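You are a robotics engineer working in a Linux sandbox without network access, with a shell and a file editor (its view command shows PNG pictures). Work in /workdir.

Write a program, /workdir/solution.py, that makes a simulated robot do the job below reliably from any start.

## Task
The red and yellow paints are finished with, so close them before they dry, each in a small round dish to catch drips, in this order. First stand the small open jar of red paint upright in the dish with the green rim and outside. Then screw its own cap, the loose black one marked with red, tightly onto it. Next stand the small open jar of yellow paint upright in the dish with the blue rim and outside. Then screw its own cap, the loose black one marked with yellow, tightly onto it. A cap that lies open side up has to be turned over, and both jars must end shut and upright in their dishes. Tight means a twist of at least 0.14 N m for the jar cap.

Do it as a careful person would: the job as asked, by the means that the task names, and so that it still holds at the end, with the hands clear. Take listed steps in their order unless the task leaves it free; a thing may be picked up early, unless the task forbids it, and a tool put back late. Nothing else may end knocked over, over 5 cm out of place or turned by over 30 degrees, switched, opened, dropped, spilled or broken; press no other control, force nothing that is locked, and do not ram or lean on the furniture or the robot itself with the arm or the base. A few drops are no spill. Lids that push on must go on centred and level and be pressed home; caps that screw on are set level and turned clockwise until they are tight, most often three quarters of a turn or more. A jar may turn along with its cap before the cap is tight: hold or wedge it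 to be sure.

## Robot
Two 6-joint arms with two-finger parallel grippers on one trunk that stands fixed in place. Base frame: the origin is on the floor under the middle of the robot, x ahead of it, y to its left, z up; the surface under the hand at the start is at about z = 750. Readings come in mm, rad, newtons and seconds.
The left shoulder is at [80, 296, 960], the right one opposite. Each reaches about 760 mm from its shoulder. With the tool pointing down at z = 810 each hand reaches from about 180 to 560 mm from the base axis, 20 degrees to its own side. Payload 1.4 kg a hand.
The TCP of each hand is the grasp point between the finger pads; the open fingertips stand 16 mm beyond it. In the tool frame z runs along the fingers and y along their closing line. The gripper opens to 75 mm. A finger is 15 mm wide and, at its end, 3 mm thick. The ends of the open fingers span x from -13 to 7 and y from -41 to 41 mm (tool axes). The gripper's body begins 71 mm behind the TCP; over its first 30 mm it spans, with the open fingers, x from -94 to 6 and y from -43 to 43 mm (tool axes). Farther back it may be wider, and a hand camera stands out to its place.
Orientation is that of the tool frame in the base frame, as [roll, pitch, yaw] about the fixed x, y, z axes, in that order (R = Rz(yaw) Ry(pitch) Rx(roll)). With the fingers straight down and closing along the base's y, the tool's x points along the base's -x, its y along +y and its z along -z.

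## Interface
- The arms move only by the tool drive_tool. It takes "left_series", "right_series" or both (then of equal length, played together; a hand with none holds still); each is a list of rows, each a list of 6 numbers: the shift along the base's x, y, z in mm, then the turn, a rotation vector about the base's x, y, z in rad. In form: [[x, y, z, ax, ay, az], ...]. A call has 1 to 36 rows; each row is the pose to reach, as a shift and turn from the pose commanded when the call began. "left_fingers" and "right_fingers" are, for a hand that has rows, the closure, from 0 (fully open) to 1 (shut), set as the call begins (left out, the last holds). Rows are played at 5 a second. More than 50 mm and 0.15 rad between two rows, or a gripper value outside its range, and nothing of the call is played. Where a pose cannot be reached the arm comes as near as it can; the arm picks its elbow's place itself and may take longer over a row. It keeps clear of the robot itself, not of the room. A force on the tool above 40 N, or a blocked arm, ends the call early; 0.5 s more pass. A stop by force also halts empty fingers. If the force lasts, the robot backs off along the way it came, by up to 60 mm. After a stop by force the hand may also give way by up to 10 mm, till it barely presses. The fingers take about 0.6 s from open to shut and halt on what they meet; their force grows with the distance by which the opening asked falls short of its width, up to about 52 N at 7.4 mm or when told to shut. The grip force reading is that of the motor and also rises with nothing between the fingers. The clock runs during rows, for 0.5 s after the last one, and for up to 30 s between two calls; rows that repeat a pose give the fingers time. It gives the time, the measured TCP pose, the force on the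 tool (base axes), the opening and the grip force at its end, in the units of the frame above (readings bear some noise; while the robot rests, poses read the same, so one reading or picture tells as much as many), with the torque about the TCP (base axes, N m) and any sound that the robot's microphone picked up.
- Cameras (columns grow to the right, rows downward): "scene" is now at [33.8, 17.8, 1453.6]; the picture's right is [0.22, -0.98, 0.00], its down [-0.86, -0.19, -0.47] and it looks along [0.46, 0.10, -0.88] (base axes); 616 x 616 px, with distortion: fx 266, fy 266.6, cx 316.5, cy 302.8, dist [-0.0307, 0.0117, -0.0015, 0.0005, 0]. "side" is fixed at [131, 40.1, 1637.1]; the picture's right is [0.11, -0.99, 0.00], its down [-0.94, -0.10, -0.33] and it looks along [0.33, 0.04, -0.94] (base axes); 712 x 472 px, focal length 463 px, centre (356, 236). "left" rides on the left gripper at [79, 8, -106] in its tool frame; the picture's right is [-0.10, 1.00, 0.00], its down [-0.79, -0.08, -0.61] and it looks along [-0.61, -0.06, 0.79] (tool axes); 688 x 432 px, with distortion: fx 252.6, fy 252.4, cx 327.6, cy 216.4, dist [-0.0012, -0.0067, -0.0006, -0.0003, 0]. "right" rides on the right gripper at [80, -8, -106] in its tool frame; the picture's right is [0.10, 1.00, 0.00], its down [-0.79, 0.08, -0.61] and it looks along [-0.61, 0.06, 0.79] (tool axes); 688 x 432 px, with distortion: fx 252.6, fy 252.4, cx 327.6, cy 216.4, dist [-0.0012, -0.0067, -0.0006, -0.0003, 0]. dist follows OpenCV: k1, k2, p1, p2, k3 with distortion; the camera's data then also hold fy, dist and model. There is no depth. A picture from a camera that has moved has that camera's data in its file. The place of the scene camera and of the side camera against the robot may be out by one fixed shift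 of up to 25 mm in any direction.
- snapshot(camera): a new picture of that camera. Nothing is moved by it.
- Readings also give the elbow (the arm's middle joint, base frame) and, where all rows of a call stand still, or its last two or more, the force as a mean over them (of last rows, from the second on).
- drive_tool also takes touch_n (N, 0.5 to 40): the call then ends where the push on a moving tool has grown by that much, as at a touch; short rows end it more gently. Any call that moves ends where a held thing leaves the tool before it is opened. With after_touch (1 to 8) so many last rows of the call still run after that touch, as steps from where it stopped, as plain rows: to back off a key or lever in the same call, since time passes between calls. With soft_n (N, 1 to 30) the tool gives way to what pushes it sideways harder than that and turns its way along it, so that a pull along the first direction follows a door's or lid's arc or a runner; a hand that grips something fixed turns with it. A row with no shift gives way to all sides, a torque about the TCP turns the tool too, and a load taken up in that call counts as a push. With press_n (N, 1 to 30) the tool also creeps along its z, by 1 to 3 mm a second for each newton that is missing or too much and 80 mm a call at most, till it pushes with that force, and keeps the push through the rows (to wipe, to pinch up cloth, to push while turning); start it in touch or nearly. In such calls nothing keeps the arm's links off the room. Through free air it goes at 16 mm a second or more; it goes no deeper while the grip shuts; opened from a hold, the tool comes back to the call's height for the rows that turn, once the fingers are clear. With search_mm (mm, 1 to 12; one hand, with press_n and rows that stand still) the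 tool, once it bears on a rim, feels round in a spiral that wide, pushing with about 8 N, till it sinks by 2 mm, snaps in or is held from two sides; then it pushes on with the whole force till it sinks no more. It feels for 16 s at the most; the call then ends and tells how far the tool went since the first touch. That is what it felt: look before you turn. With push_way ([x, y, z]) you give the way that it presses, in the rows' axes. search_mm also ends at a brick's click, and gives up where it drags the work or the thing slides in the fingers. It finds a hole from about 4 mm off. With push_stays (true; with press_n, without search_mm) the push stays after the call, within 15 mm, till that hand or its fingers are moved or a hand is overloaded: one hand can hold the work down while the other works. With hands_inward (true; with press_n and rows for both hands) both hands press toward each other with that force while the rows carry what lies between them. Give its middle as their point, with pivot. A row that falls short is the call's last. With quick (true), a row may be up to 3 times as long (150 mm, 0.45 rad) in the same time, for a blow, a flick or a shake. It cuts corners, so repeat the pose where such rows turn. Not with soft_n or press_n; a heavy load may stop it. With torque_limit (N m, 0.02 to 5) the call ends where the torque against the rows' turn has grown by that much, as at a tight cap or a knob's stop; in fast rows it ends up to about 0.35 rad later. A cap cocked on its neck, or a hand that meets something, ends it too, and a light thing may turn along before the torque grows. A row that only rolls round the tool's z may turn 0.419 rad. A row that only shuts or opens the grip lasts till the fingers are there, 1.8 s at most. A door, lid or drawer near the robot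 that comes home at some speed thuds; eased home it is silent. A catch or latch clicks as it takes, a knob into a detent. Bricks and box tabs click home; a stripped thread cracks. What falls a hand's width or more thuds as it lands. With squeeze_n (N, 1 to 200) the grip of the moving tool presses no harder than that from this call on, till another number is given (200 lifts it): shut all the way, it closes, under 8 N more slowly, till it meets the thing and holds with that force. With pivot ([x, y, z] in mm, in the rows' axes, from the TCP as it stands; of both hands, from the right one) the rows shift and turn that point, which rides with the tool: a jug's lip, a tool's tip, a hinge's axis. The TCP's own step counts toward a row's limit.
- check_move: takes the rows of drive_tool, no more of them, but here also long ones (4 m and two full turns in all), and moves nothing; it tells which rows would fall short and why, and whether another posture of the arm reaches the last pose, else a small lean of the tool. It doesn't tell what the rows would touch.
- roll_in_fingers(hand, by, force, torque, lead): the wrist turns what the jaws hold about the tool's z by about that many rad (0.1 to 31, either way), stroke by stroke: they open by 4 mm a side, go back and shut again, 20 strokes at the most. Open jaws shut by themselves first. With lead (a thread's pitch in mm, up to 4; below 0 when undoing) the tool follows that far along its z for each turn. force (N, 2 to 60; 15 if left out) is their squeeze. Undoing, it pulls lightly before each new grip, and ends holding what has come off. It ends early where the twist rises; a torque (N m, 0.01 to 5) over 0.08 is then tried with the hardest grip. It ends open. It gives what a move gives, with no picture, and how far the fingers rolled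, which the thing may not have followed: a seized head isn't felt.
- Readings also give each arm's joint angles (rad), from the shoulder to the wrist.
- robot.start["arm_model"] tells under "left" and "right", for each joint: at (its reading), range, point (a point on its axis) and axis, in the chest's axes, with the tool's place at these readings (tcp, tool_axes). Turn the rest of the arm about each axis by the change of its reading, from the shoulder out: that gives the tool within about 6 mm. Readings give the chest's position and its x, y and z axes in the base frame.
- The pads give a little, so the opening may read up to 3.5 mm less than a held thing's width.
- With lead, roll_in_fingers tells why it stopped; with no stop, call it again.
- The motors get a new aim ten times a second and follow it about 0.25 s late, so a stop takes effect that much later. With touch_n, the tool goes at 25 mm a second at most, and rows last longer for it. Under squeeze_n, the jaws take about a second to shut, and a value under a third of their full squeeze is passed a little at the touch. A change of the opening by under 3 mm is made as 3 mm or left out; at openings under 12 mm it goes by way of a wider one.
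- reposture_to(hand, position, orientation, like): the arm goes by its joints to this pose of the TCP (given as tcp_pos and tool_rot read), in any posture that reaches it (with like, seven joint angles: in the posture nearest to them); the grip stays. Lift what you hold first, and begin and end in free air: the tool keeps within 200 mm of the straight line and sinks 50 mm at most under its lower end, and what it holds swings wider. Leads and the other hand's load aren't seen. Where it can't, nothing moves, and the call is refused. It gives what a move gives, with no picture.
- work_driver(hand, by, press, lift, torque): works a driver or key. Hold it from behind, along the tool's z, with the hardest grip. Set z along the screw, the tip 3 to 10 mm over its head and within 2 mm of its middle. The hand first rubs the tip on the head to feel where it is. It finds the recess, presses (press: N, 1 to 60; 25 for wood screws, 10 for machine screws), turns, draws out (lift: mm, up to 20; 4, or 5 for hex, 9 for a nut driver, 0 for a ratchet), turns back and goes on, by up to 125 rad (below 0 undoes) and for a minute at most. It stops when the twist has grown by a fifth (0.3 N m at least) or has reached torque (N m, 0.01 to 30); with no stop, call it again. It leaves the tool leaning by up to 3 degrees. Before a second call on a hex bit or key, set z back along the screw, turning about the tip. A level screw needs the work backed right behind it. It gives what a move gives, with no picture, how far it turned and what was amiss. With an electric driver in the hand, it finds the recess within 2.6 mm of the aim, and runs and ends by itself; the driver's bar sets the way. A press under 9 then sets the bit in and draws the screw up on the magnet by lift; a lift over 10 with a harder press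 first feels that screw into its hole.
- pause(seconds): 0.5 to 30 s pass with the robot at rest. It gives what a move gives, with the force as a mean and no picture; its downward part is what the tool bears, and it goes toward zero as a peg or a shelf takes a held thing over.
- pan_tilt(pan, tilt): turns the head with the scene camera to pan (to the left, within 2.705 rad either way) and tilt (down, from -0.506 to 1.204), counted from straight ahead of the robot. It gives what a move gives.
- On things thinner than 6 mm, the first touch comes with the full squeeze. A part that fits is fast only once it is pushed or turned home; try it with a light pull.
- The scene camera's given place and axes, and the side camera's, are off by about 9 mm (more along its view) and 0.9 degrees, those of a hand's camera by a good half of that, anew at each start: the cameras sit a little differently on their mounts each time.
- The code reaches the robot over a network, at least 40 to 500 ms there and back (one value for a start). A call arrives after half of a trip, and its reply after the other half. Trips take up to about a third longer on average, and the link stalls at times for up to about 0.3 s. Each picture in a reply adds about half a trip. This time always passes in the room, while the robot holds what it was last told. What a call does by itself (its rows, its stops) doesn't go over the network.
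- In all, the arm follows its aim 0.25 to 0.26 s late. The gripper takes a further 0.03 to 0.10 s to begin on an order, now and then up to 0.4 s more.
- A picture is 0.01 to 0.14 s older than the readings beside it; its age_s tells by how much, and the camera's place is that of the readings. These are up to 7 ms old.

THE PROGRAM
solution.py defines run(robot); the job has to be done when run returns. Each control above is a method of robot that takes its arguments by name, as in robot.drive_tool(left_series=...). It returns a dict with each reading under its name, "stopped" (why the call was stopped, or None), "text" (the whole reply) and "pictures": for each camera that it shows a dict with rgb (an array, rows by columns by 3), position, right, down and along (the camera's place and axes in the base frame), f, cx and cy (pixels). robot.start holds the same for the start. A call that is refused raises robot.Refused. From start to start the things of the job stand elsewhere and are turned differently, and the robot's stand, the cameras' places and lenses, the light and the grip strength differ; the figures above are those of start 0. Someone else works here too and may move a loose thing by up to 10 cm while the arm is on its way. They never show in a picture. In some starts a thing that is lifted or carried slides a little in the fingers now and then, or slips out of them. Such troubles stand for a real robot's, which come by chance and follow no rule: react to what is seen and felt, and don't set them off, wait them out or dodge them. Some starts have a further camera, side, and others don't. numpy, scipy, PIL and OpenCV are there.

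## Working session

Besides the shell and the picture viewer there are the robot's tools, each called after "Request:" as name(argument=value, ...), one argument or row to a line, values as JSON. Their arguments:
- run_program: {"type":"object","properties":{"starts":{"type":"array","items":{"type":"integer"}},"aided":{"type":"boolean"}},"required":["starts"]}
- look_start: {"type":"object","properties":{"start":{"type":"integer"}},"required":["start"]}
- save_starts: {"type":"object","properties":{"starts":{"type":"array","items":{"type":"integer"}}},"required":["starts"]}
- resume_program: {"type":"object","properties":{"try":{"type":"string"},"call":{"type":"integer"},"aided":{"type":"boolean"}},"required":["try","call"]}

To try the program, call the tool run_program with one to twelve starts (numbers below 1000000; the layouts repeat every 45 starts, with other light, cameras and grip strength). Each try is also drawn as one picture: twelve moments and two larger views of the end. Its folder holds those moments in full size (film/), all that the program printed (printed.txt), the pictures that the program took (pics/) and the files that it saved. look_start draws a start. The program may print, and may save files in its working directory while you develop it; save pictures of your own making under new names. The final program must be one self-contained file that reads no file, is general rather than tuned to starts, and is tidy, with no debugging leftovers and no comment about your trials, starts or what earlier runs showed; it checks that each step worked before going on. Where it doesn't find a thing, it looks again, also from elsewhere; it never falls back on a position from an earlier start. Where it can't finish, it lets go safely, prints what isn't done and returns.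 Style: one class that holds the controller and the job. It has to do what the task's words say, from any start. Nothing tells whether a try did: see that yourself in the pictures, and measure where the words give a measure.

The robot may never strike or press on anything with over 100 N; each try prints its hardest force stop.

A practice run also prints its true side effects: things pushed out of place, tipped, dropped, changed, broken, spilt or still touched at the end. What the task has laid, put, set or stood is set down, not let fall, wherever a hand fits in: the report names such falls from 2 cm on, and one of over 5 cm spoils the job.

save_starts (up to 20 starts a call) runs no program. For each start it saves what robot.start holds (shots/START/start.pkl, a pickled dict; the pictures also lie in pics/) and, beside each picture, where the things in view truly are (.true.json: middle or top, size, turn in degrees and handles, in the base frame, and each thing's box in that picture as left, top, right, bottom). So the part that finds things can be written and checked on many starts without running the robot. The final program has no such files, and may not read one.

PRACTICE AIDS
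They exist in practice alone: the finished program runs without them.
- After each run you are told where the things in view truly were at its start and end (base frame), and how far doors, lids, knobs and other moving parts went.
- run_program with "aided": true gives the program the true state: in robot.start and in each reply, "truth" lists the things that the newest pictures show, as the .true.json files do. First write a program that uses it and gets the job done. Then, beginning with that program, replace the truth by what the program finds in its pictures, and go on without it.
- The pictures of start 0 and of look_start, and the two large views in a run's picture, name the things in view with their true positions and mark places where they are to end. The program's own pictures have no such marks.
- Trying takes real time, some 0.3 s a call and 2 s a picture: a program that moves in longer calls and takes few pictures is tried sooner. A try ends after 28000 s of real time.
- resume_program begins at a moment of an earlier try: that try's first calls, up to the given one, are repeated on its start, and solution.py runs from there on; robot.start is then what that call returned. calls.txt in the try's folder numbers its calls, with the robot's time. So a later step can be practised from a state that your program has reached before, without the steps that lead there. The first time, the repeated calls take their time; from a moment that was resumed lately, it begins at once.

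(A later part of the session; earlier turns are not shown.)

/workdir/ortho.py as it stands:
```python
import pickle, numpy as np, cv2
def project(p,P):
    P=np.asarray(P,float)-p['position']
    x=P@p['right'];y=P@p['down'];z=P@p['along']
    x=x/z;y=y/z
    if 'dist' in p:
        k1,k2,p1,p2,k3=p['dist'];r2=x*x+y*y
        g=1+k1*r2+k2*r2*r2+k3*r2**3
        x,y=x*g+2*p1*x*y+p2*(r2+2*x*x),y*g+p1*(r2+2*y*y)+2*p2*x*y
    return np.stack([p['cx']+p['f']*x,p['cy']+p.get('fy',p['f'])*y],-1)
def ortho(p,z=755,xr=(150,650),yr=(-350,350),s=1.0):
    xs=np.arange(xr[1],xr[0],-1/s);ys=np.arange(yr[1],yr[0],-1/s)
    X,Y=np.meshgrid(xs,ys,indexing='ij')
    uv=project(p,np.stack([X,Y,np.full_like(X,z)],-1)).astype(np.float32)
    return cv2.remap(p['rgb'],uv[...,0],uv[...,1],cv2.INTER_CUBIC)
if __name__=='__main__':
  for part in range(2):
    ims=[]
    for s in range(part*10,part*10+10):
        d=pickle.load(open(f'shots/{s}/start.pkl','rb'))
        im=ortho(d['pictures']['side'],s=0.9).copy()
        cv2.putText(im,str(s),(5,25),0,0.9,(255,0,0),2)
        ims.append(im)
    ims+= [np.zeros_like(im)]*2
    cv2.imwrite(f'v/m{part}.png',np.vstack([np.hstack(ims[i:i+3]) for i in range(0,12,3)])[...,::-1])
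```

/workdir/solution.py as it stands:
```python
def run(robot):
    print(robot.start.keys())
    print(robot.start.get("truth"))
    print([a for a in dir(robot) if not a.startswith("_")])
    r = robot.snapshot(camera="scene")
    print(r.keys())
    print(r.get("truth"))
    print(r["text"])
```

View /workdir/v/m0.png

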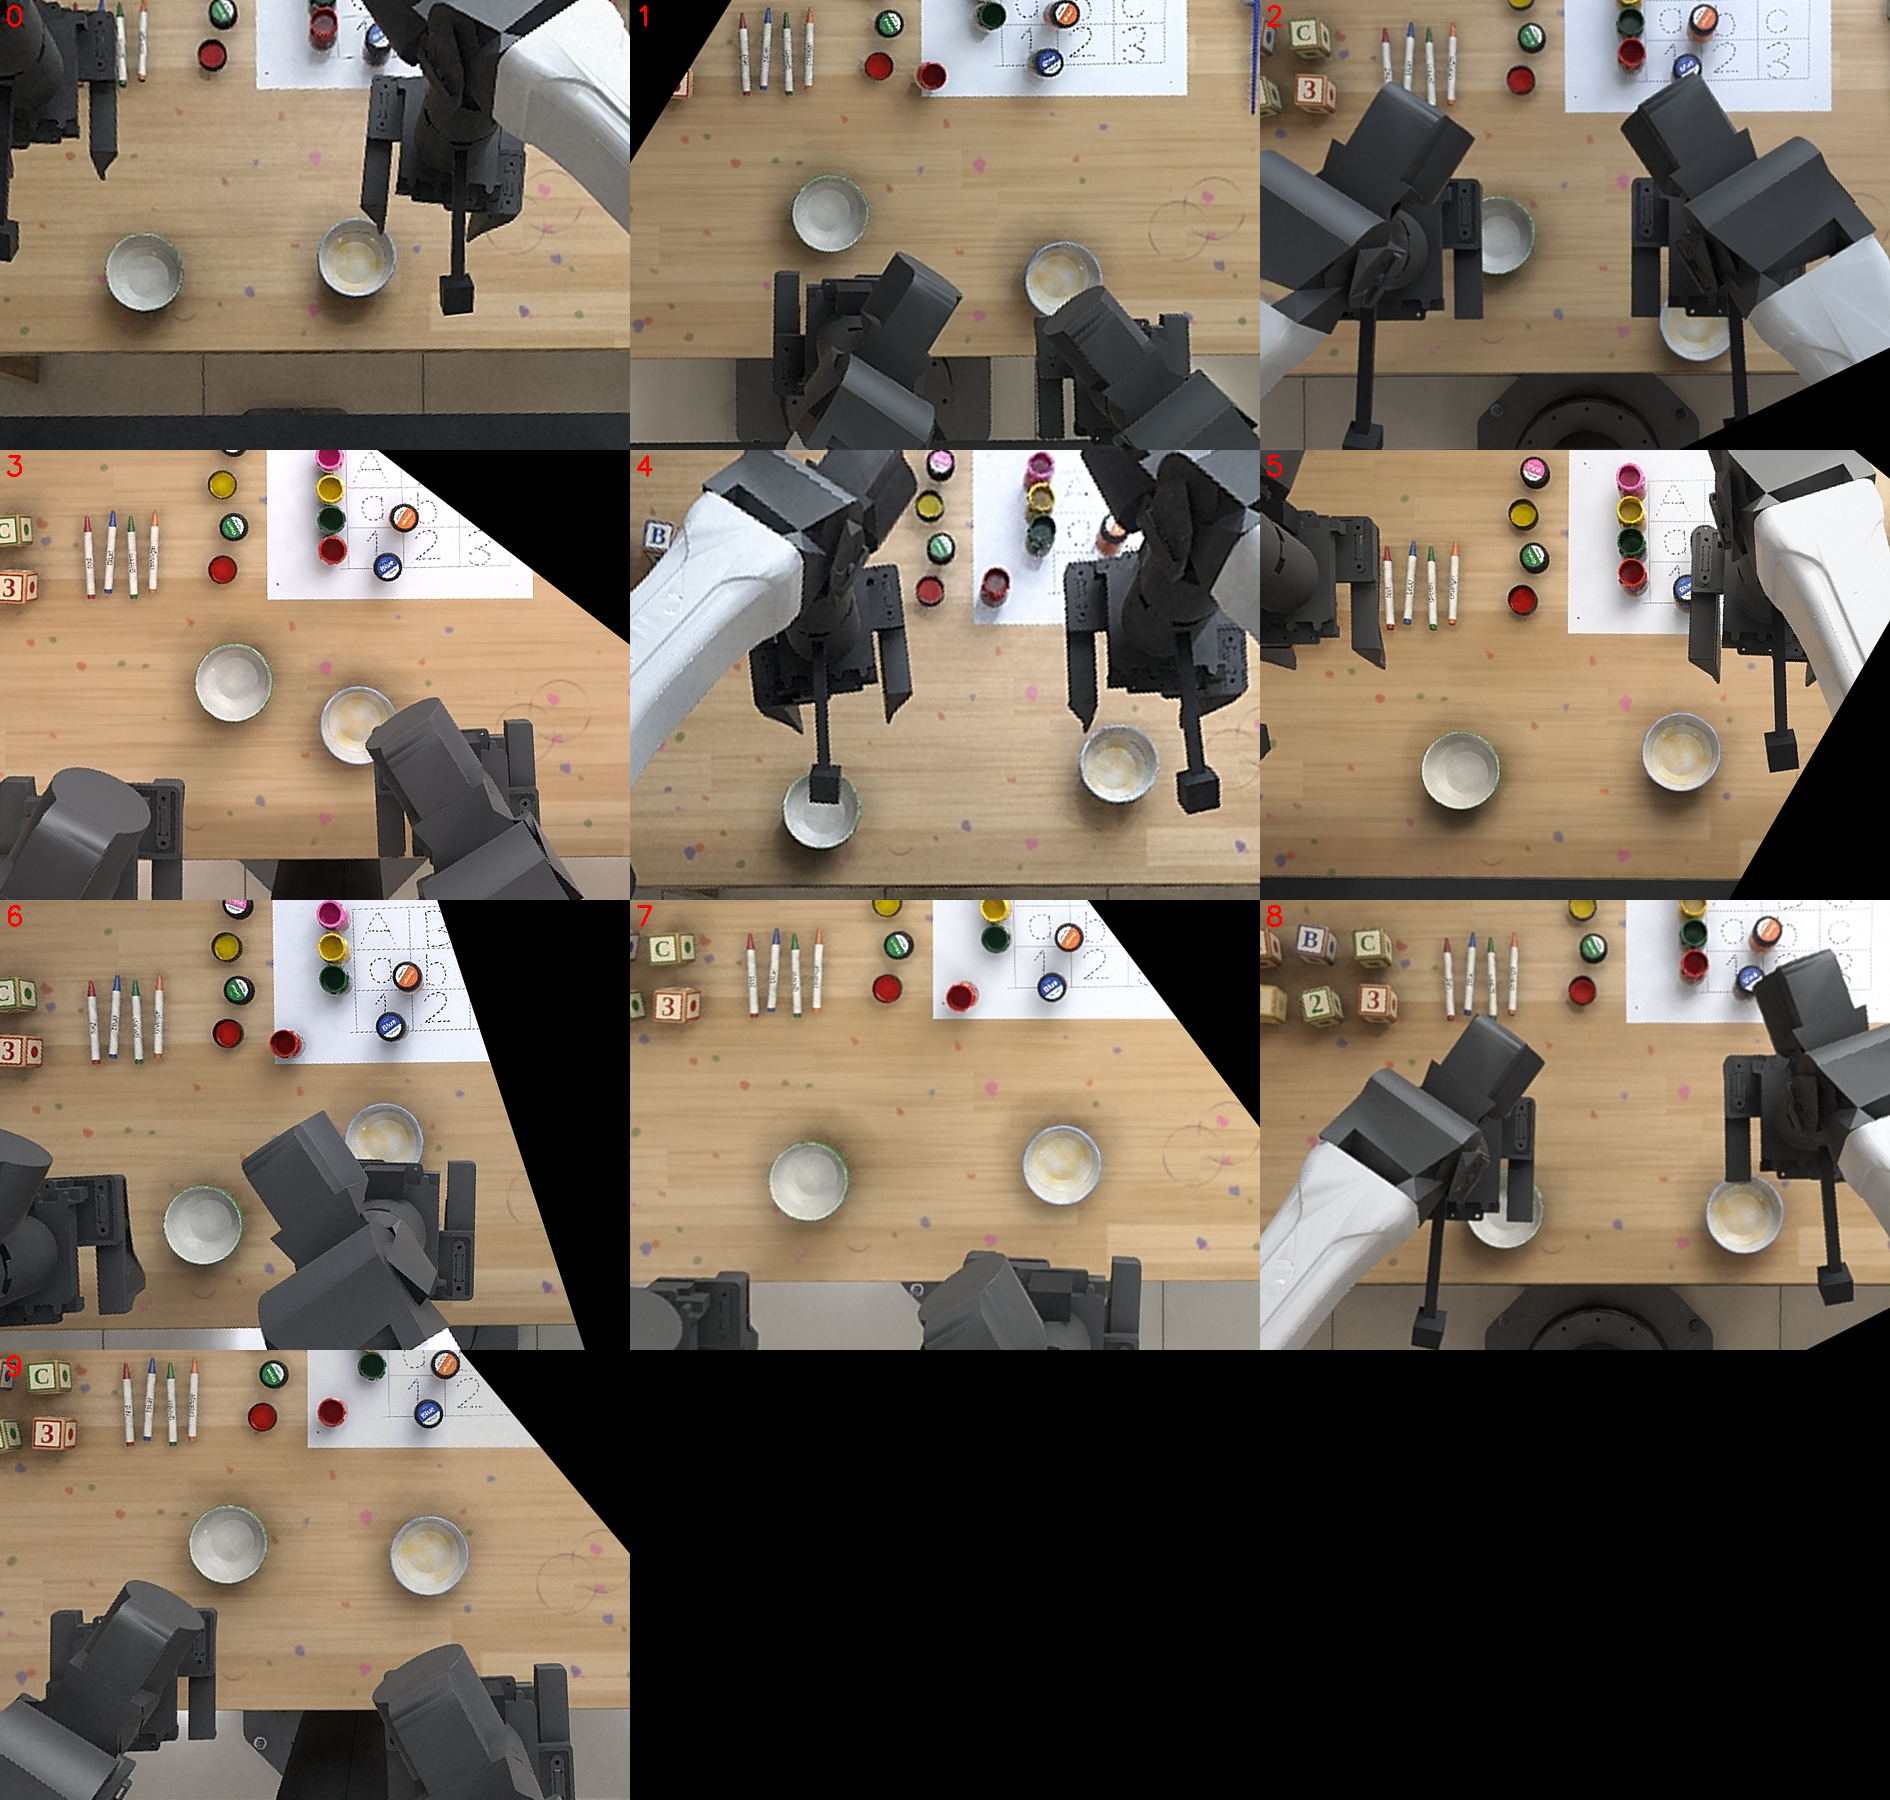

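View /workdir/v/m1.png

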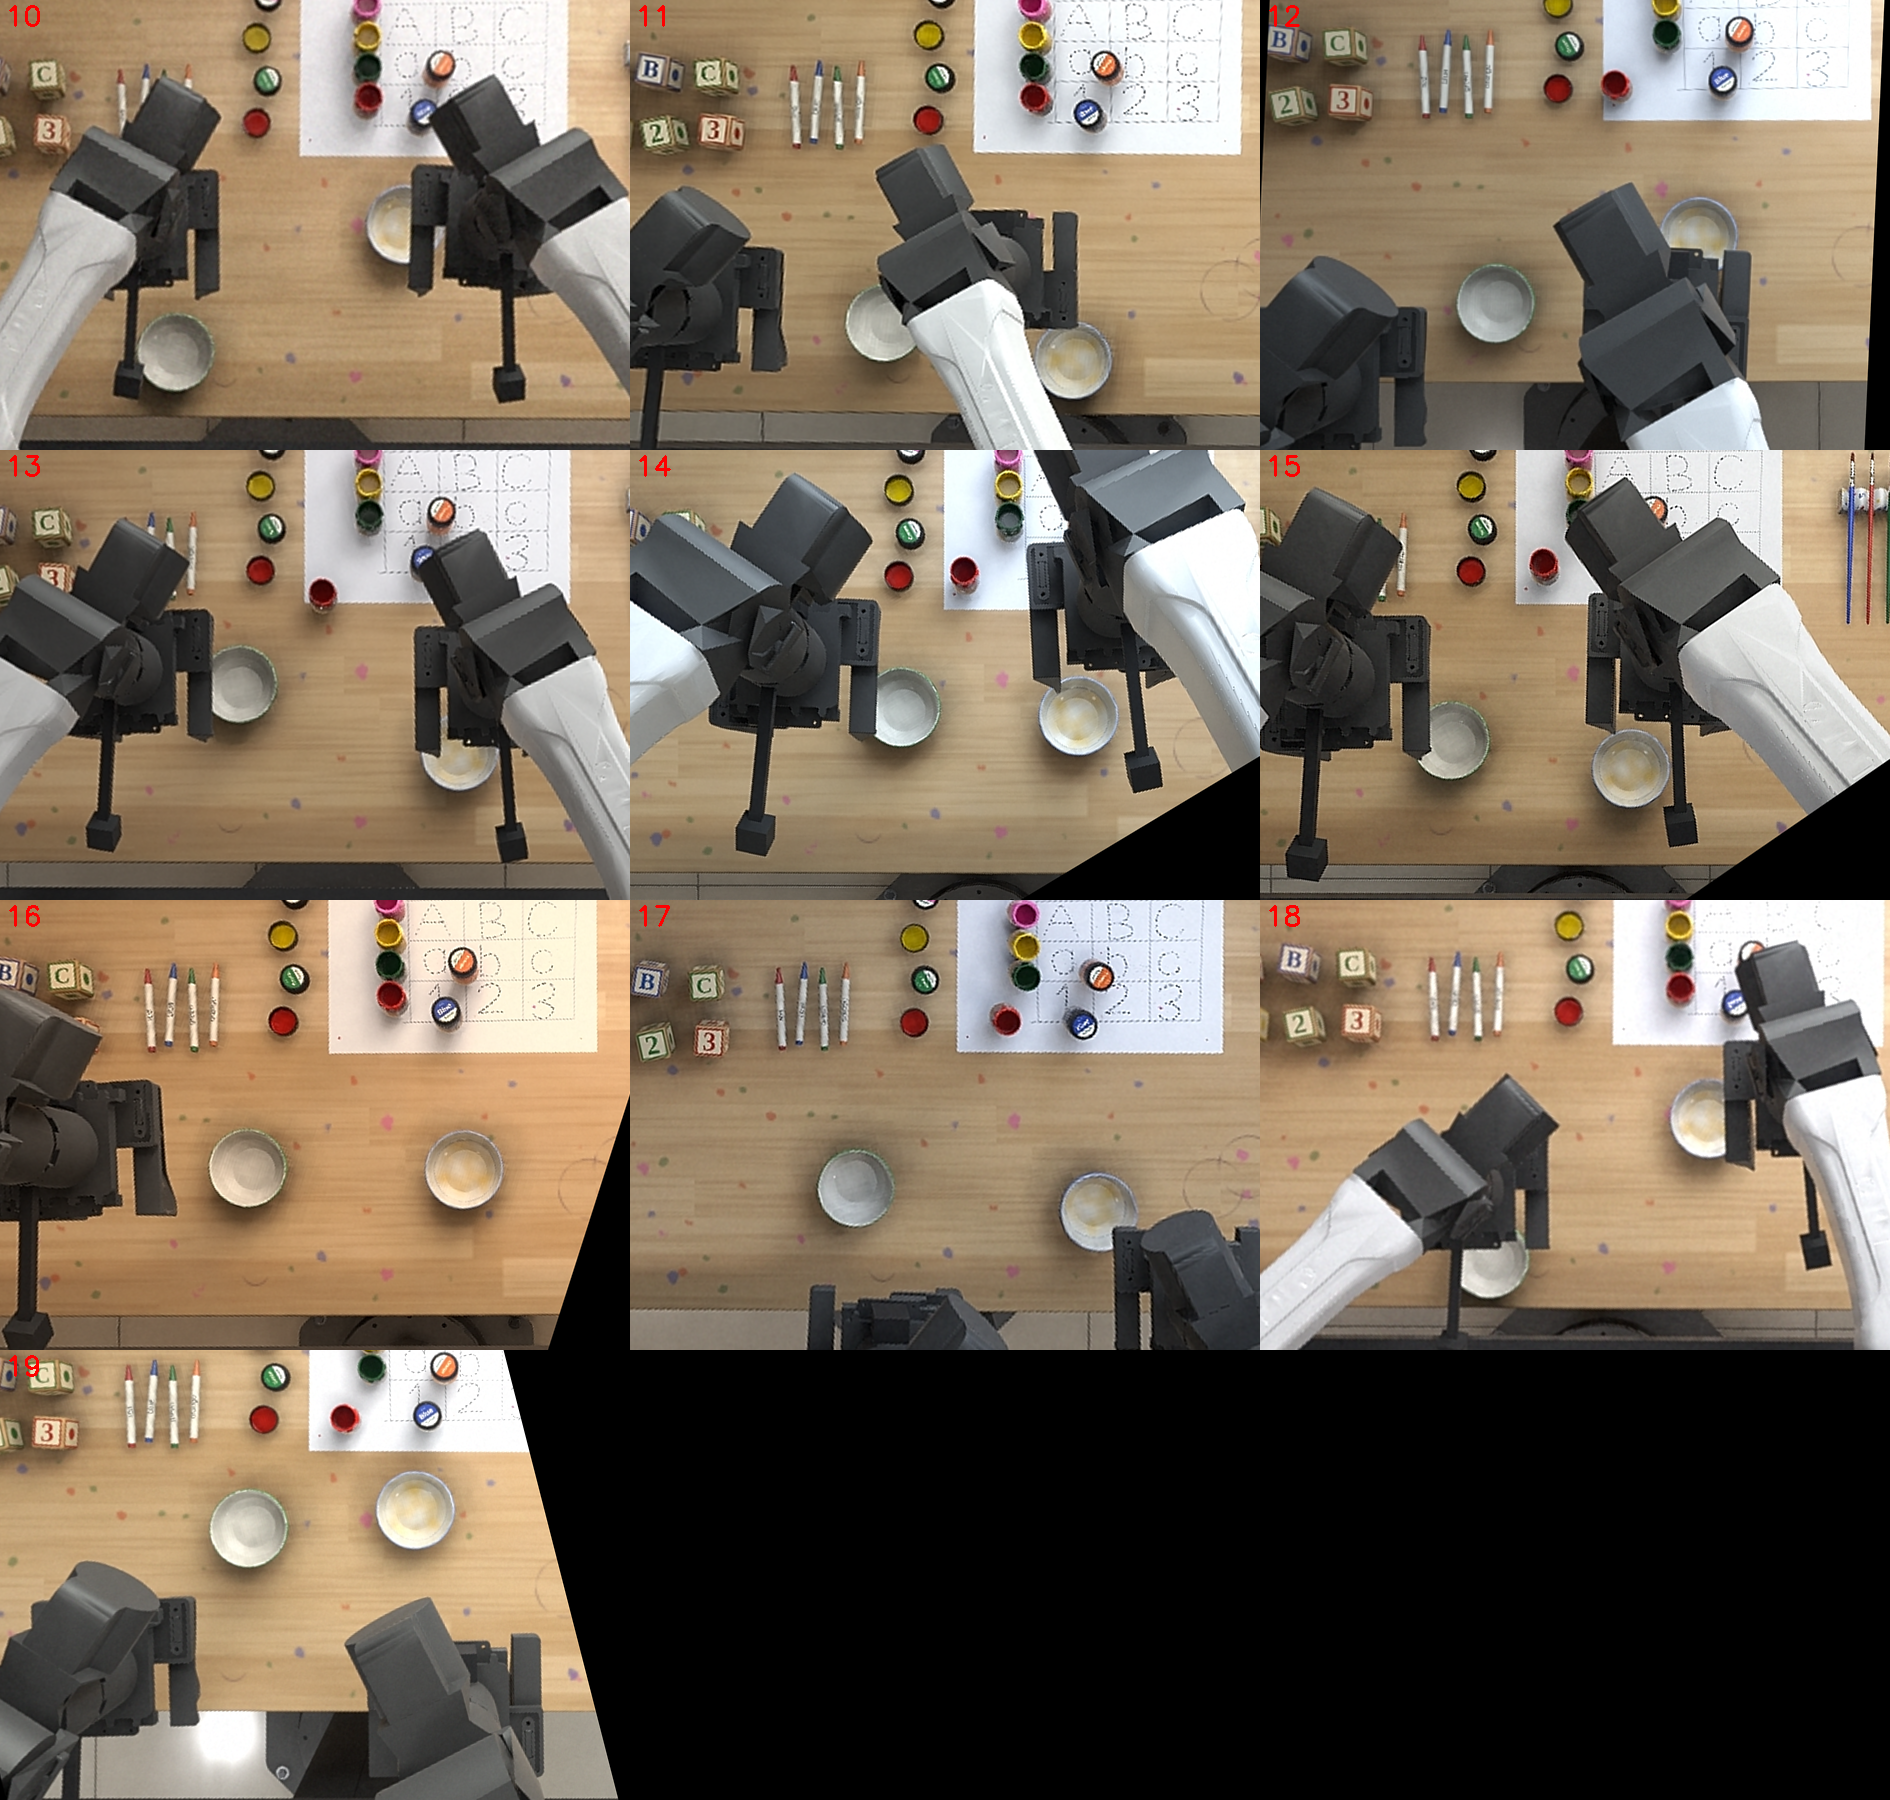

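```bash
cd /workdir; cat > kin.py <<'EOF'
import numpy as np, pickle
from scipy.spatial.transform import Rotation as Rot
def rv(v): return Rot.from_rotvec(v).as_matrix()
def tool(az, tilt, roll=0.0):
    """fingers lean by tilt (deg) toward azimuth az (deg); camera on the side away from az at roll 0"""
    R0=np.diag([-1.,1,-1])
    return rv([0,0,np.radians(az)])@rv([0,-np.radians(tilt),0])@R0@rv([0,0,np.radians(roll)])
class Arm:
    def __init__(s,start,h):
        m=start['arm_model'][h]; idx=[0,1,3,4,5,6]; s.idx=idx
        c=np.array(start['chest position'])
        s.q0=np.array(m['at'])[idx]; s.rng=np.array(m['range'])[idx]
        s.pt=np.array(m['point'])[idx]+c; s.ax=np.array(m['axis'])[idx]; s.ax/=np.linalg.norm(s.ax,axis=1)[:,None]
        s.p0=np.array(m['tcp'])+c; s.R0=Rot.from_matrix(np.array(m['tool_axes']).T).as_matrix()
    def fk(s,q,full=False):
        R=np.eye(3);t=np.zeros(3);P=[];A=[]
        for i in range(6):
            P.append(R@s.pt[i]+t);A.append(R@s.ax[i])
            a=s.ax[i];th=q[i]-s.q0[i];K=np.array([[0,-a[2],a[1]],[a[2],0,-a[0]],[-a[1],a[0],0]])
            Ri=np.eye(3)+np.sin(th)*K+(1-np.cos(th))*K@K
            t=t+R@(s.pt[i]-Ri@s.pt[i]);R=R@Ri
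        p=R@s.p0+t;Rt=R@s.R0
        P=np.array(P);A=np.array(A)
        J=np.vstack([np.cross(A,p-P).T,A.T])
        return (p,Rt,J,P,A) if full else (p,Rt)
    def ik(s,p,R,q=None,n=60,lim=True):
        q=s.q0.copy() if q is None else np.array(q,float)
        W=np.array([1,1,1,200,200,200.])
        for _ in range(n):
            pp,RR,J,_,_=s.fk(q,True)
            e=np.r_[p-pp,Rot.from_matrix(R@RR.T).as_rotvec()]*W
            if np.linalg.norm(e)<0.05:break
            Jw=J*W[:,None]
            dq=np.linalg.solve(Jw.T@Jw+25*np.eye(6),Jw.T@e)
            dq*=min(1,0.4/np.abs(dq).max())
            q=q+dq
            if lim:q=np.clip(q,s.rng[:,0],s.rng[:,1])
        return q,np.linalg.norm(e),min((q-s.rng[:,0]).min(),(s.rng[:,1]-q).min())
def load(s): return pickle.load(open(f'/workdir/shots/{s}/start.pkl','rb'))
EOF
python3 - <<'EOF'
from kin import *
np.set_printoptions(precision=2,suppress=True,linewidth=150)
d=load(0);L=Arm(d,'left');Rr=Arm(d,'right')
d2=load(16)
for h,A in(('left',L),('right',Rr)):
    p,R=A.fk(np.array(d2[h+'_joint angles'])[A.idx]);print(p,d2[h+'_tcp_pos'])
    p,R,J,P,Ax=A.fk(A.q0,True); print((P-p)@R); print(Ax@R)
for h,A in(('left',L),('right',Rr)):
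  for x in (300,400,500,560,600,650,700):
    for y in (100,-30):
        s=''
        for tilt in (0,10,20,30,40):
            q,e,m=A.ik(np.array([x,y,765.]),tool(0,tilt))
            s+=' %5.2f'%m if e<1 else '   -- '
        print(h,x,y,s,q)
EOF
```

```text
[306.29 128.11 996.25] [306.7, 128.4, 995.8]
[[ 305.73   73.63   49.55]
 [ 286.37   69.83    8.53]
 [ 202.22   54.5  -241.26]
 [ -44.18    0.85 -240.26]
 [ -82.63   -8.37 -166.3 ]
 [ -44.05    0.01 -130.96]]
[[-0.   -0.01  1.  ]
 [-0.21  0.98  0.01]
 [-0.21  0.98  0.01]
 [-0.21  0.98  0.01]
 [-0.98 -0.21  0.  ]
 [ 0.   -0.   -1.  ]]
[ 320.28 -529.15  943.64] [320.2, -529.1, 943.3]
[[ 260.75 -207.57   21.06]
 [ 244.2  -195.94  -19.72]
 [ 164.47 -139.77 -265.08]
 [ -43.73    0.55 -240.3 ]
 [ -76.8    22.12 -166.28]
 [ -44.02   -0.   -131.  ]]
[[-0.    0.01 -1.  ]
 [ 0.56  0.83  0.01]
 [ 0.56  0.83  0.01]
 [ 0.56  0.83  0.01]
 [ 0.83 -0.56 -0.  ]
 [ 0.   -0.    1.  ]]
left 300 100   0.97  0.90  0.75  0.62  0.50 [ 0.87  0.34  2.56 -0.25  2.09  0.74]
left 300 -30   0.74  0.91  1.08  1.09  0.93 [1.1  0.62 2.02 0.14 2.18 0.99]
left 400 100   0.75  0.99  1.12  0.94  0.79 [ 0.64  0.51  2.27 -0.23  1.97  0.52]
left 400 -30   0.45  0.72  0.95  1.15  1.01 [0.89 0.75 1.78 0.12 2.09 0.76]
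left 500 100   0.32  0.71  1.02  1.28  1.19 [ 0.5   0.72  1.87 -0.09  1.88  0.39]
left 500 -30    --    --   0.65  0.99  1.09 [0.73 0.96 1.38 0.24 2.01 0.6 ]
left 560 100    --    --   0.80  1.09  1.18 [0.44 0.88 1.56 0.05 1.85 0.34]
left 560 -30    --    --    --   0.46  0.91 [0.66 1.15 1.   0.4  1.97 0.53]
left 600 100    --    --    --   0.93  1.06 [0.4  1.   1.32 0.16 1.83 0.32]
left 600 -30    --    --    --    --   0.51 [0.61 1.38 0.54 0.62 1.95 0.5 ]
left 650 100    --    --    --    --   0.85 [0.37 1.21 0.89 0.37 1.8  0.29]
left 650 -30    --    --    --    --    --  [0.57 1.44 0.43 0.64 1.92 0.45]
left 700 100    --    --    --    --    --  [0.34 1.44 0.43 0.59 1.79 0.26]
left 700 -30    --    --    --    --    --  [0.53 1.61 0.1  0.78 1.9  0.41]
right 300 100   0.53  0.71  0.87  1.00  0.90 [1.18 0.8  1.66 0.37 2.21 1.07]
right 300 -30   0.86  1.04  1.00  0.88  0.77 [ 1.02  0.48  2.28 -0.04  2.15  0.89]
right 400 100    --   0.40  0.71  0.95  0.97 [0.98 0.94 1.41 0.36 2.13 0.85]
right 400 -30   0.62  0.87  1.10  1.18  1.03 [ 0.79  0.63  2.03 -0.05  2.05  0.66]
right 500 100    --    --    --   0.26  0.87 [0.83 1.19 0.92 0.52 2.06 0.7 ]
right 500 -30    --   0.51  0.87  1.15  1.14 [0.63 0.83 1.64 0.07 1.96 0.51]
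right 560 100    --    --    --    --    --  [0.75 1.54 0.21 0.84 2.03 0.62]
right 560 -30    --    --   0.37  0.95  1.06 [0.56 1.   1.32 0.21 1.92 0.45]
right 600 100    --    --    --    --    --  [0.71 1.62 0.05 0.88 2.   0.58]
right 600 -30    --    --    --   0.46  0.92 [0.52 1.14 1.03 0.34 1.9  0.42]
right 650 100    --    --    --    --    --  [0.66 1.64 0.03 0.86 1.97 0.53]
right 650 -30    --    --    --    --    --  [0.48 1.47 0.36 0.66 1.87 0.38]
right 700 100    --    --    --    --    --  [0.61 1.64 0.03 0.83 1.95 0.49]
right 700 -30    --    --    --    --    --  [0.44 1.64 0.04 0.8  1.85 0.35]
```

```bash
cd /workdir; python3 - <<'EOF'
from kin import *
from ortho import *
np.set_printoptions(precision=2,suppress=True,linewidth=150)
d=load(0);L=Arm(d,'left');Rr=Arm(d,'right')
for r in (480,520,560,600,620,640,660,680,700,720):
    s=''
    for z in (757,785):
      for tilt in (0,10,20,30,35,40,45,50,60,70):
        q,e,m=L.ik(np.array([60+r,300,z]),tool(0,tilt))
        s+=' %5.2f'%m if e<1 else '   -- '
      s+=' |'
    print(r,s)
ims=[]
for s in (0,1,2,7,8,9,10,12,17,19,4,16):
    d=load(s)
    im=ortho(d['pictures']['side'],z=760,xr=(480,780),yr=(-200,200),s=1.2).copy()
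    cv2.putText(im,str(s),(5,25),0,0.9,(255,0,0),2)
    for x in (500,600,700): cv2.line(im,(0,int((780-x)*1.2)),(15,int((780-x)*1.2)),(0,0,255),2)
    cv2.line(im,(240,345),(240,360),(0,0,255),2)
    ims.append(im)
cv2.imwrite(f'v/m0.png',np.vstack([np.hstack(ims[i:i+4]) for i in range(0,12,4)])[...,::-1])
EOF
```

```text
480   0.34  0.76  1.10  1.28  1.21  1.11  1.02  0.93  0.62  0.26 |  0.26  0.68  1.02  1.34  1.22  1.12  1.02  0.93  0.71  0.35 |
520    --   0.53  0.95  1.16  1.21  1.24  1.22  1.09  0.74  0.39 |   --   0.44  0.88  1.22  1.27  1.31  1.23  1.13  0.82  0.47 |
560    --    --   0.70  1.01  1.07  1.12  1.15  1.16  0.86  0.53 |   --    --   0.65  1.06  1.13  1.18  1.21  1.23  0.93  0.59 |
600    --    --    --   0.72  0.90  0.97  1.02  1.04  0.99  0.66 |   --    --    --   0.69  0.95  1.03  1.08  1.11  1.06  0.72 |
620    --    --    --    --   0.73  0.88  0.94  0.97  1.00  0.73 |   --    --    --    --   0.70  0.93  1.00  1.04  1.07  0.79 |
640    --    --    --    --    --   0.71  0.84  0.90  0.93  0.81 |   --    --    --    --    --   0.69  0.90  0.96  1.01  0.86 |
660    --    --    --    --    --    --   0.68  0.80  0.86  0.85 |   --    --    --    --    --    --   0.67  0.86  0.93  0.93 |
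680    --    --    --    --    --    --    --   0.63  0.78  0.79 |   --    --    --    --    --    --    --   0.63  0.85  0.86 |
700    --    --    --    --    --    --    --    --   0.67  0.71 |   --    --    --    --    --    --    --    --   0.74  0.78 |
720    --    --    --    --    --    --    --    --   0.25  0.60 |   --    --    --    --    --    --    --    --   0.37  0.68 |
```

View /workdir/v/m0.png

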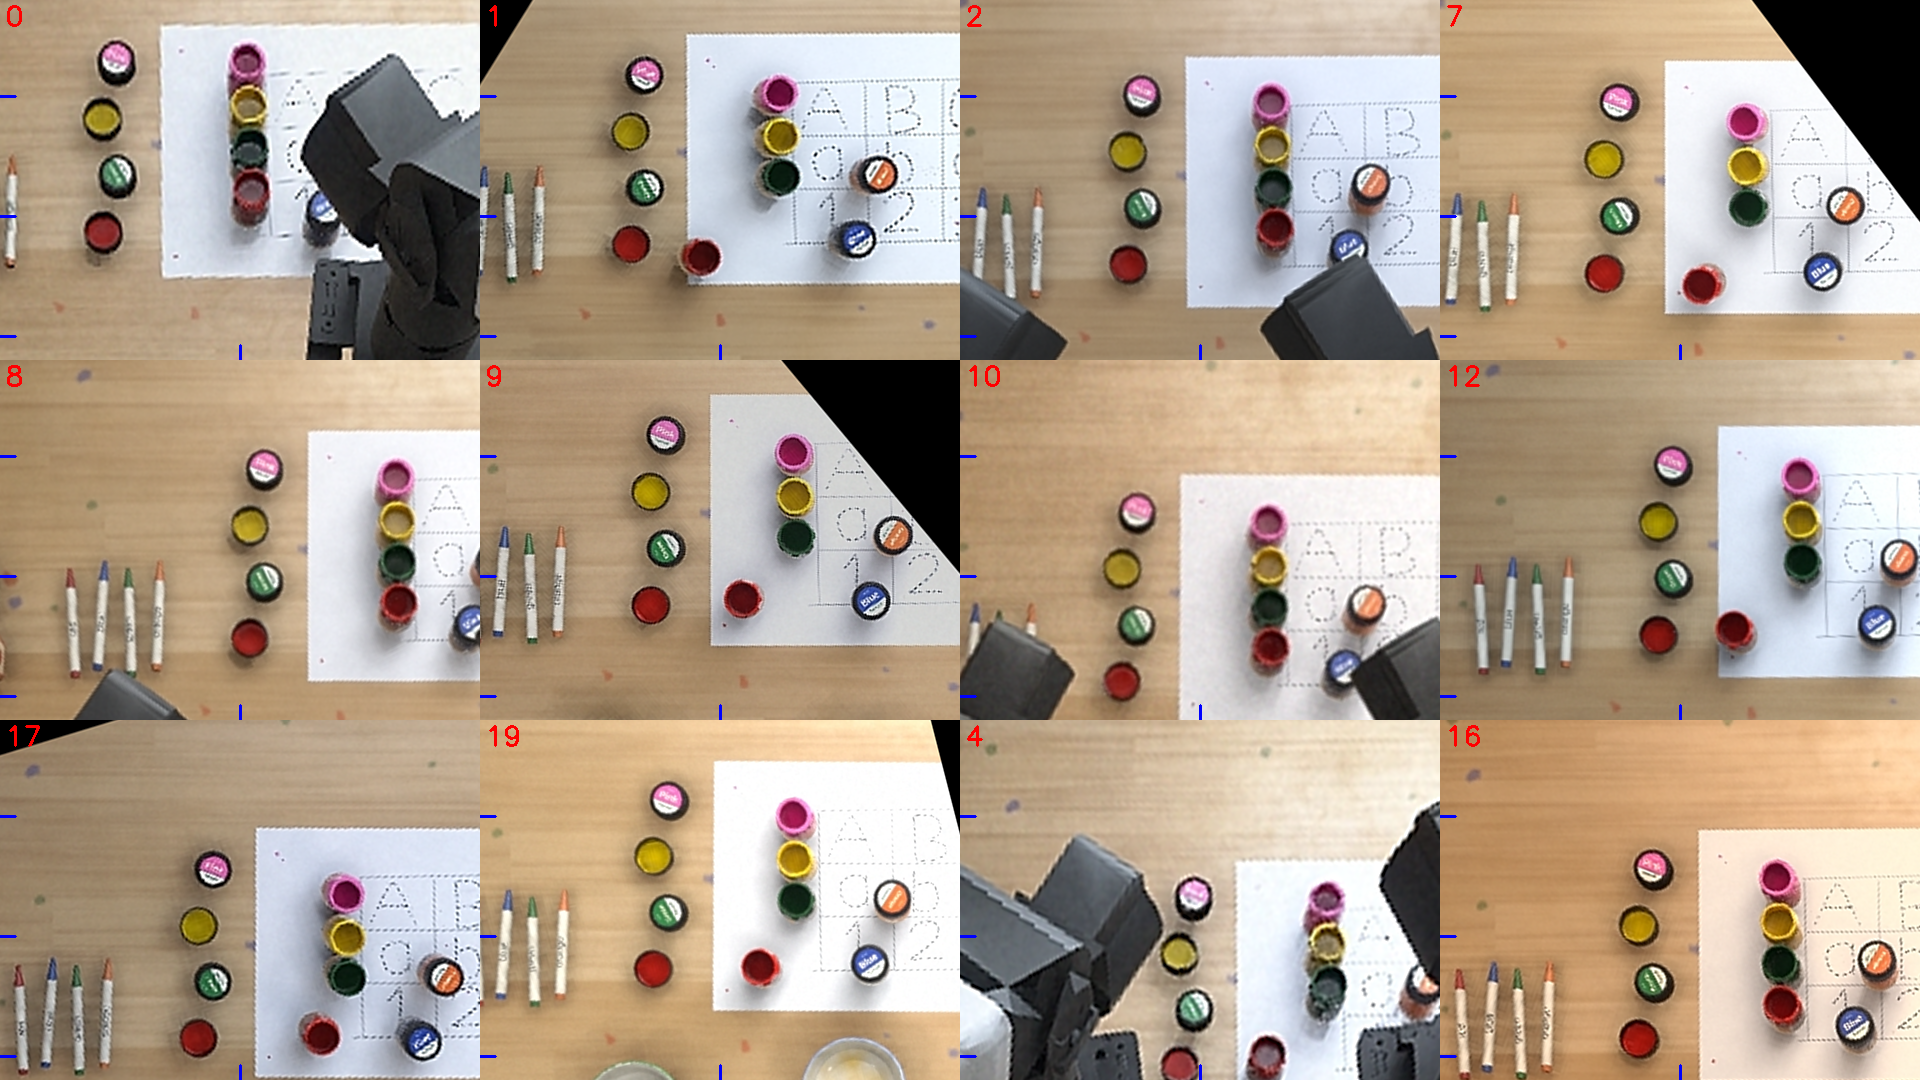

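```bash
cd /workdir; cat > base.py <<'EOF'
import numpy as np, pickle, time
from scipy.spatial.transform import Rotation as Rot
np.set_printoptions(precision=2,suppress=True,linewidth=170)
EOF
sed -n '3,$p' kin.py | grep -v '^def load' >> base.py
cat >> base.py <<'EOF'
class Dev:
    def __init__(s,robot):
        s.r=robot; s.st=robot.start; s.arm={h:Arm(robot.start,h) for h in('left','right')}
        s.cmd={h:s.pose(h) for h in s.arm}; s.log=[]
    def pose(s,h): return np.array(s.st[h+'_tcp_pos']),Rot.from_euler('xyz',s.st[h+'_tool_rot']).as_matrix()
    def q(s,h): return np.array(s.st[h+'_joint angles'])[s.arm[h].idx]
    def show(s,h,tag=''):
        p,R=s.pose(h);pc,Rc=s.cmd[h]
        print(tag,'t%.1f'%s.st['time'],h,p,'err',p-pc,np.degrees(Rot.from_matrix(R@Rc.T).as_rotvec()),'F',s.st[h+'_contact_force'],s.st[h+'_ft_torque'],'w',s.st[h+'_width'],s.st[h+'_gripper_force'],s.st['stopped'])
    def play(s,h,poses,**kw):
        for i in range(0,len(poses),36):
            pc,Rc=s.cmd[h]
            rows=[list(map(float,np.r_[p-pc,Rot.from_matrix(R@Rc.T).as_rotvec()])) for p,R in poses[i:i+36]]
            s.st=s.r.drive_tool(**{h+'_series':rows},**kw)
            s.cmd[h]=poses[i:i+36][-1]
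            if s.st['stopped']: print(s.st['text']);break
    def line(s,h,p,R=None,step=25,ast=0.1,hold=1,**kw):
        pc,Rc=s.cmd[h];p=np.array(p,float);R=Rc if R is None else R
        w=Rot.from_matrix(R@Rc.T).as_rotvec()
        n=int(max(1,np.ceil(np.linalg.norm(p-pc)/step),np.ceil(np.linalg.norm(w)/ast)))
        s.play(h,[(pc+(p-pc)*i/n,rv(w*i/n)@Rc) for i in list(range(1,n+1))+[n]*hold],**kw)
        s.show(h)
    def snap(s,c,tag=''):
        p=s.r.snapshot(camera=c)['pictures'][c]
        s.log.append(dict(tag=tag,cam=c,pic=p,st={k:v for k,v in s.st.items() if k not in('pictures','arm_model')}))
        return p
    def save(s): pickle.dump(s.log,open('log.pkl','wb'))
EOF
cat > e1.py <<'EOF'
def run(robot):
    d=Dev(robot)
    t=time.time()
    d.line('left',[330,300,950],tool(0,0))
    print(d.st['text']);print(d.st.keys(),{k:type(v) for k,v in d.st['pictures'].items()},time.time()-t)
    d.line('right',[330,-300,950],tool(0,0))
    d.st=robot.pan_tilt(pan=0,tilt=0.95);print(d.st['text'],d.st.get('pictures',{}).keys())
    d.snap('scene','over');d.snap('side','over')
    # right hand looks at the left one from the side
    d.line('left',[400,60,900],tool(0,0))
    d.line('right',[400,-190,950],tool(90,50))
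    d.snap('right','lefthand side');d.snap('left','righthand')
    d.line('left',[400,60,900],tool(0,0),left_fingers=0.6,hold=4)
    d.snap('right','lefthand side');d.snap('left','fingers')
    d.line('left',[400,60,900],tool(0,0),left_fingers=1,hold=4)
    d.snap('left','fingers')
    d.line('left',[400,60,900],tool(-80,0),left_fingers=0.6)
    d.snap('right','lefthand front')
    d.line('left',[400,300,950],tool(0,0),left_fingers=0)
    d.line('right',[400,-190,950],tool(0,0))
    # close views
    d.line('right',[480,-30,850],tool(10,20))
    d.snap('right','jars')
    d.line('right',[480,-20,810],tool(0,35))
    d.snap('right','jars')
    d.line('right',[480,-20,850],tool(0,20))
    d.line('right',[400,-250,950],tool(0,0))
    d.line('left',[480,70,850],tool(0,15))
    d.snap('left','caps')
    d.line('left',[480,70,790],tool(0,15))
    d.snap('left','caps')
    d.line('left',[480,70,790],tool(0,35))
    d.snap('left','caps')
    d.line('left',[480,70,900],tool(0,15))
    d.save()
EOF
cat base.py e1.py > solution.py; python3 - <<'EOF'
from kin import *
d=load(10);L=Arm(d,'left');R=Arm(d,'right')
print(R.ik(np.array([400,-190,950.]),tool(90,50)))
print(L.ik(np.array([400,60,900.]),tool(-80,0)))
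EOF
```

```text
(array([ 0.0317626 ,  0.26902282,  1.74179907,  1.09298921,  0.69876011,
       -1.52157265]), np.float64(0.0017478020179832916), np.float64(0.44290078768673724))
(array([ 0.68393366,  0.73346141,  1.14050243,  1.26764929,  1.57073709,
       -0.71235823]), np.float64(0.020160810687102335), np.float64(0.26824071029052843))
```

Request:
run_program(
  starts=[10],
)

```text
start 10: the program ran to its end; ended at 45 s after 31 calls; force stops 0; side effects: none; picture: runs/004_start10/film.png
truly, at the start (base frame, mm): 
truly, at the end (base frame, mm): 
.0
left_gripper_force: 0.1
left_joint angles: [-0.002, 0.157, 0.0, 1.761, 1.218, 1.58, 0.0]
left_elbow: [121.0, 300.0, 1221.1]
right_tcp_pos: [330.3, -301.4, 952.2]
right_tool_rot: [-3.138, 0.004, 3.136]
right_contact_force: [-0.1, -1.1, 1.3]
right_ft_torque: [-0.01, 0.03, -0.05]
right_width: 75.0
right_gripper_force: 0.1
right_joint angles: [-0.003, 0.162, 0.0, 1.759, 1.216, 1.574, 0.002]
right_elbow: [123.0, -299.9, 1221.0]
chest position: [0.0, 0.1, 960.1]
chest axes: [[1.0, 0.0, 0.0], [0.0, 1.0, 0.0], [0.0, 0.0, 1.0]]
head pan, tilt: [0.0, 0.951] dict_keys([])
 t8.7 left [400.6  61.1 903.7] err [0.6 1.1 3.7] [-0.21 -0.52 -0.21] F [-5.8, 4.5, -0.9] [-0.03, -0.05, -0.04] w 75.0 0.1 None
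 t13.1 right [ 398.1 -190.4  950.9] err [-1.9 -0.4  0.9] [-0.27  0.02  0.01] F [-3.5, 0.9, -2.0] [-0.07, -0.02, 0.03] w 75.0 0.1 None
 t15.0 left [400.1  60.7 903.5] err [0.1 0.7 3.5] [-0.09 -0.46  0.03] F [-4.8, 3.0, -1.6] [0.02, -0.01, -0.02] w 29.5 0.1 None
 t16.9 left [400.4  60.8 903.5] err [0.4 0.8 3.5] [-0.21 -0.34  0.03] F [-3.3, 1.8, -0.9] [-0.01, -0.01, -0.02] w 0.0 38.5 None
 t20.6 left [399.9  62.1 895.8] err [-0.1  2.1 -4.2] [0.57 0.72 0.67] F [-1.3, 2.5, -1.2] [-0.03, -0.03, 0.0] w 30.0 0.1 None
 t24.2 left [399.5 299.7 944.1] err [-0.5 -0.3 -5.9] [ 0.09  0.8  -0.44] F [4.4, -0.9, -0.3] [0.01, 0.04, -0.08] w 74.6 0.0 None
 t28.6 right [ 399.8 -190.3  952.2] err [-0.2 -0.3  2.2] [ 0.21 -0.23  0.09] F [0.0, -0.1, 0.9] [0.01, 0.04, 0.07] w 75.0 0.1 None
 t31.1 right [477.8 -31.4 852.4] err [-2.2 -1.4  2.4] [-0.12  0.56  0.22] F [-8.5, -5.7, 0.1] [0.03, 0.03, 0.01] w 75.0 0.0 None
 t32.8 right [479.9 -20.3 807.5] err [-0.1 -0.3 -2.5] [-0.36  0.79  0.3 ] F [5.4, 2.7, -0.4] [-0.03, 0.08, 0.12] w 75.0 0.0 None
 t34.2 right [480.4 -19.2 852.9] err [0.4 0.8 2.9] [-0.08 -0.28  0.35] F [-3.3, -3.2, 0.0] [-0.02, -0.08, 0.06] w 75.0 0.2 None
 t37.1 right [ 399.1 -249.2  945.1] err [-0.9  0.8 -4.9] [-0.72  0.57 -0.09] F [0.3, 1.1, -2.8] [-0.06, -0.02, -0.04] w 75.0 0.0 None
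 t40.1 left [480.6  71.  854.8] err [0.6 1.  4.8] [-0.59 -0.01 -0.07] F [-0.8, 0.4, 0.5] [-0.01, 0.05, -0.08] w 74.6 0.1 None
 t41.5 left [483.4  68.9 797.8] err [ 3.4 -1.1  7.8] [-0.64 -0.41 -0.03] F [1.0, 0.1, 1.6] [-0.04, 0.05, -0.01] w 74.6 0.0 None
 t43.2 left [478.8  72.  783.4] err [-1.2  2.  -6.6] [0.07 1.2  0.09] F [3.4, -2.4, -1.8] [-0.03, 0.1, 0.0] w 74.6 0.0 None
 t45.0 left [479.1  67.5 903. ] err [-0.9 -2.5  3. ] [ 0.09 -0.58 -0.07] F [-4.7, 2.7, -1.3] [0.02, -0.04, 0.02] w 74.6 0.0 None
```

```bash
cd /workdir; head -30 runs/004_start10/printed.txt | cut -c1-600; ls runs/004_start10 runs/004_start10/pics | tr '\n' ' '; cat > mont.py <<'EOF'
import sys,pickle,cv2,numpy as np
def mont(ims,out,cols=2,scale=1.0,labels=None):
    H=max(i.shape[0] for i in ims);W=max(i.shape[1] for i in ims)
    rows=(len(ims)+cols-1)//cols
    M=np.zeros((rows*H,cols*W,3),np.uint8)
    for k,i in enumerate(ims):
        i=np.ascontiguousarray(i).copy()
        if labels is not None: cv2.putText(i,str(labels[k]),(4,16),0,0.55,(0,255,255),2)
        M[k//cols*H:k//cols*H+i.shape[0],k%cols*W:k%cols*W+i.shape[1]]=i
    if scale!=1: M=cv2.resize(M,None,fx=scale,fy=scale,interpolation=cv2.INTER_CUBIC if scale>1 else cv2.INTER_AREA)
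    cv2.imwrite(out,M[...,::-1])
def log(run):
    import glob
    return pickle.load(open(glob.glob(f'/workdir/runs/{int(run):03d}_*/log.pkl')[0],'rb'))
if __name__=='__main__':
    L=log(sys.argv[1]); idx=eval(sys.argv[2]); cols=int(sys.argv[3]); sc=float(sys.argv[4])
    mont([L[i]['pic']['rgb'] for i in idx],'v/a.png',cols,sc,[f"{i} {L[i]['cam']} {L[i]['tag']}" for i in idx])
EOF
python3 mont.py 4 "[2,3,4,7,8,9,11,12]" 2 1.2
```

```text
 t2.2 left [329.4 302.1 953.8] err [-0.6  2.1  3.8] [ 0.49 -0.4   0.09] F [0.2, -1.2, 1.1] [0.07, 0.04, 0.03] w 75.0 0.1 None
time: 2.2
left_tcp_pos: [329.4, 302.1, 953.8]
left_tool_rot: [3.133, 0.007, -3.14]
left_contact_force: [0.2, -1.2, 1.1]
left_ft_torque: [0.07, 0.04, 0.03]
left_width: 75.0
left_gripper_force: 0.1
left_joint angles: [-0.002, 0.157, 0.0, 1.761, 1.218, 1.58, 0.0]
left_elbow: [121.0, 300.0, 1221.1]
right_tcp_pos: [301.3, -139.0, 1001.6]
right_tool_rot: [3.138, -0.008, -3.138]
right_contact_force: [-0.2, 0.5, -0.5]
right_ft_torque: [0.02, 0.02, 0.0]
right_width: 75.0
right_gripper_force: 0.0
right_joint angles: [0.51, 0.222, 0.0, 1.494, 1.431, 1.564, 0.506]
right_elbow: [127.8, -262.0, 1218.1]
left joints allow a turn about the tool's z of: [2.094, -2.094]
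chest position: [0.0, 0.1, 960.1]
chest axes: [[1.0, 0.0, 0.0], [0.0, 1.0, 0.0], [0.0, 0.0, 1.0]]
head pan, tilt: [0.272, 1.07]
dict_keys(['stopped', 'text', 'time', 'left_tcp_pos', 'left_tool_rot', 'left_contact_force', 'left_ft_torque', 'left_width', 'left_gripper_force', 'left_joint angles', 'left_elbow', 'right_tcp_pos', 'right_tool_rot', 'right_contact_force', 'right_ft_torque', 'right_width', 'right_gripper_force', 'right_joint angles', 'right_elbow', "left joints allow a turn about the tool's z of", 'chest position', 'chest axes', 'head pan, tilt', 'pictures']) {} 1.4730536937713623
 t4.3 right [ 330.4 -301.4  952.3] err [ 0.4 -1.4  2.3] [-0.21 -0.23 -0.21] F [1.0, 0.8, 1.4] [-0.02, 0.06, -0.05] w 75.0 0.0 None
time: 5.6
left_tcp_pos: [329.3, 302.1, 953.6]
left_tool_rot: [3.133, 0.005, -3.14]
left_contact_force: [-0.9, 0.1, 1.8]
left_ft_torque: [0.02, 0.05, 0.04]
left_width: 75.0
runs/004_start10: calls.txt film film.png log.pkl pics printed.txt solution.py  runs/004_start10/pics: 000_left.json 000_left.png 000_right.json 000_right.png 000_scene.json 000_scene.png 000_side.json 000_side.png 005_scene.json 005_scene.png 006_side.json 006_side.png 010_right.json 010_right.png 011_left.json 011_left.png 013_right.json 013_right.png 014_left.json 014_left.png 016_left.json 016_left.png 019_right.json 019_right.png 024_right.json 024_right.png 026_right.json 026_right.png 032_left.json 032_left.png 034_left.json 034_left.png 036_left.json 036_left.png 
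```

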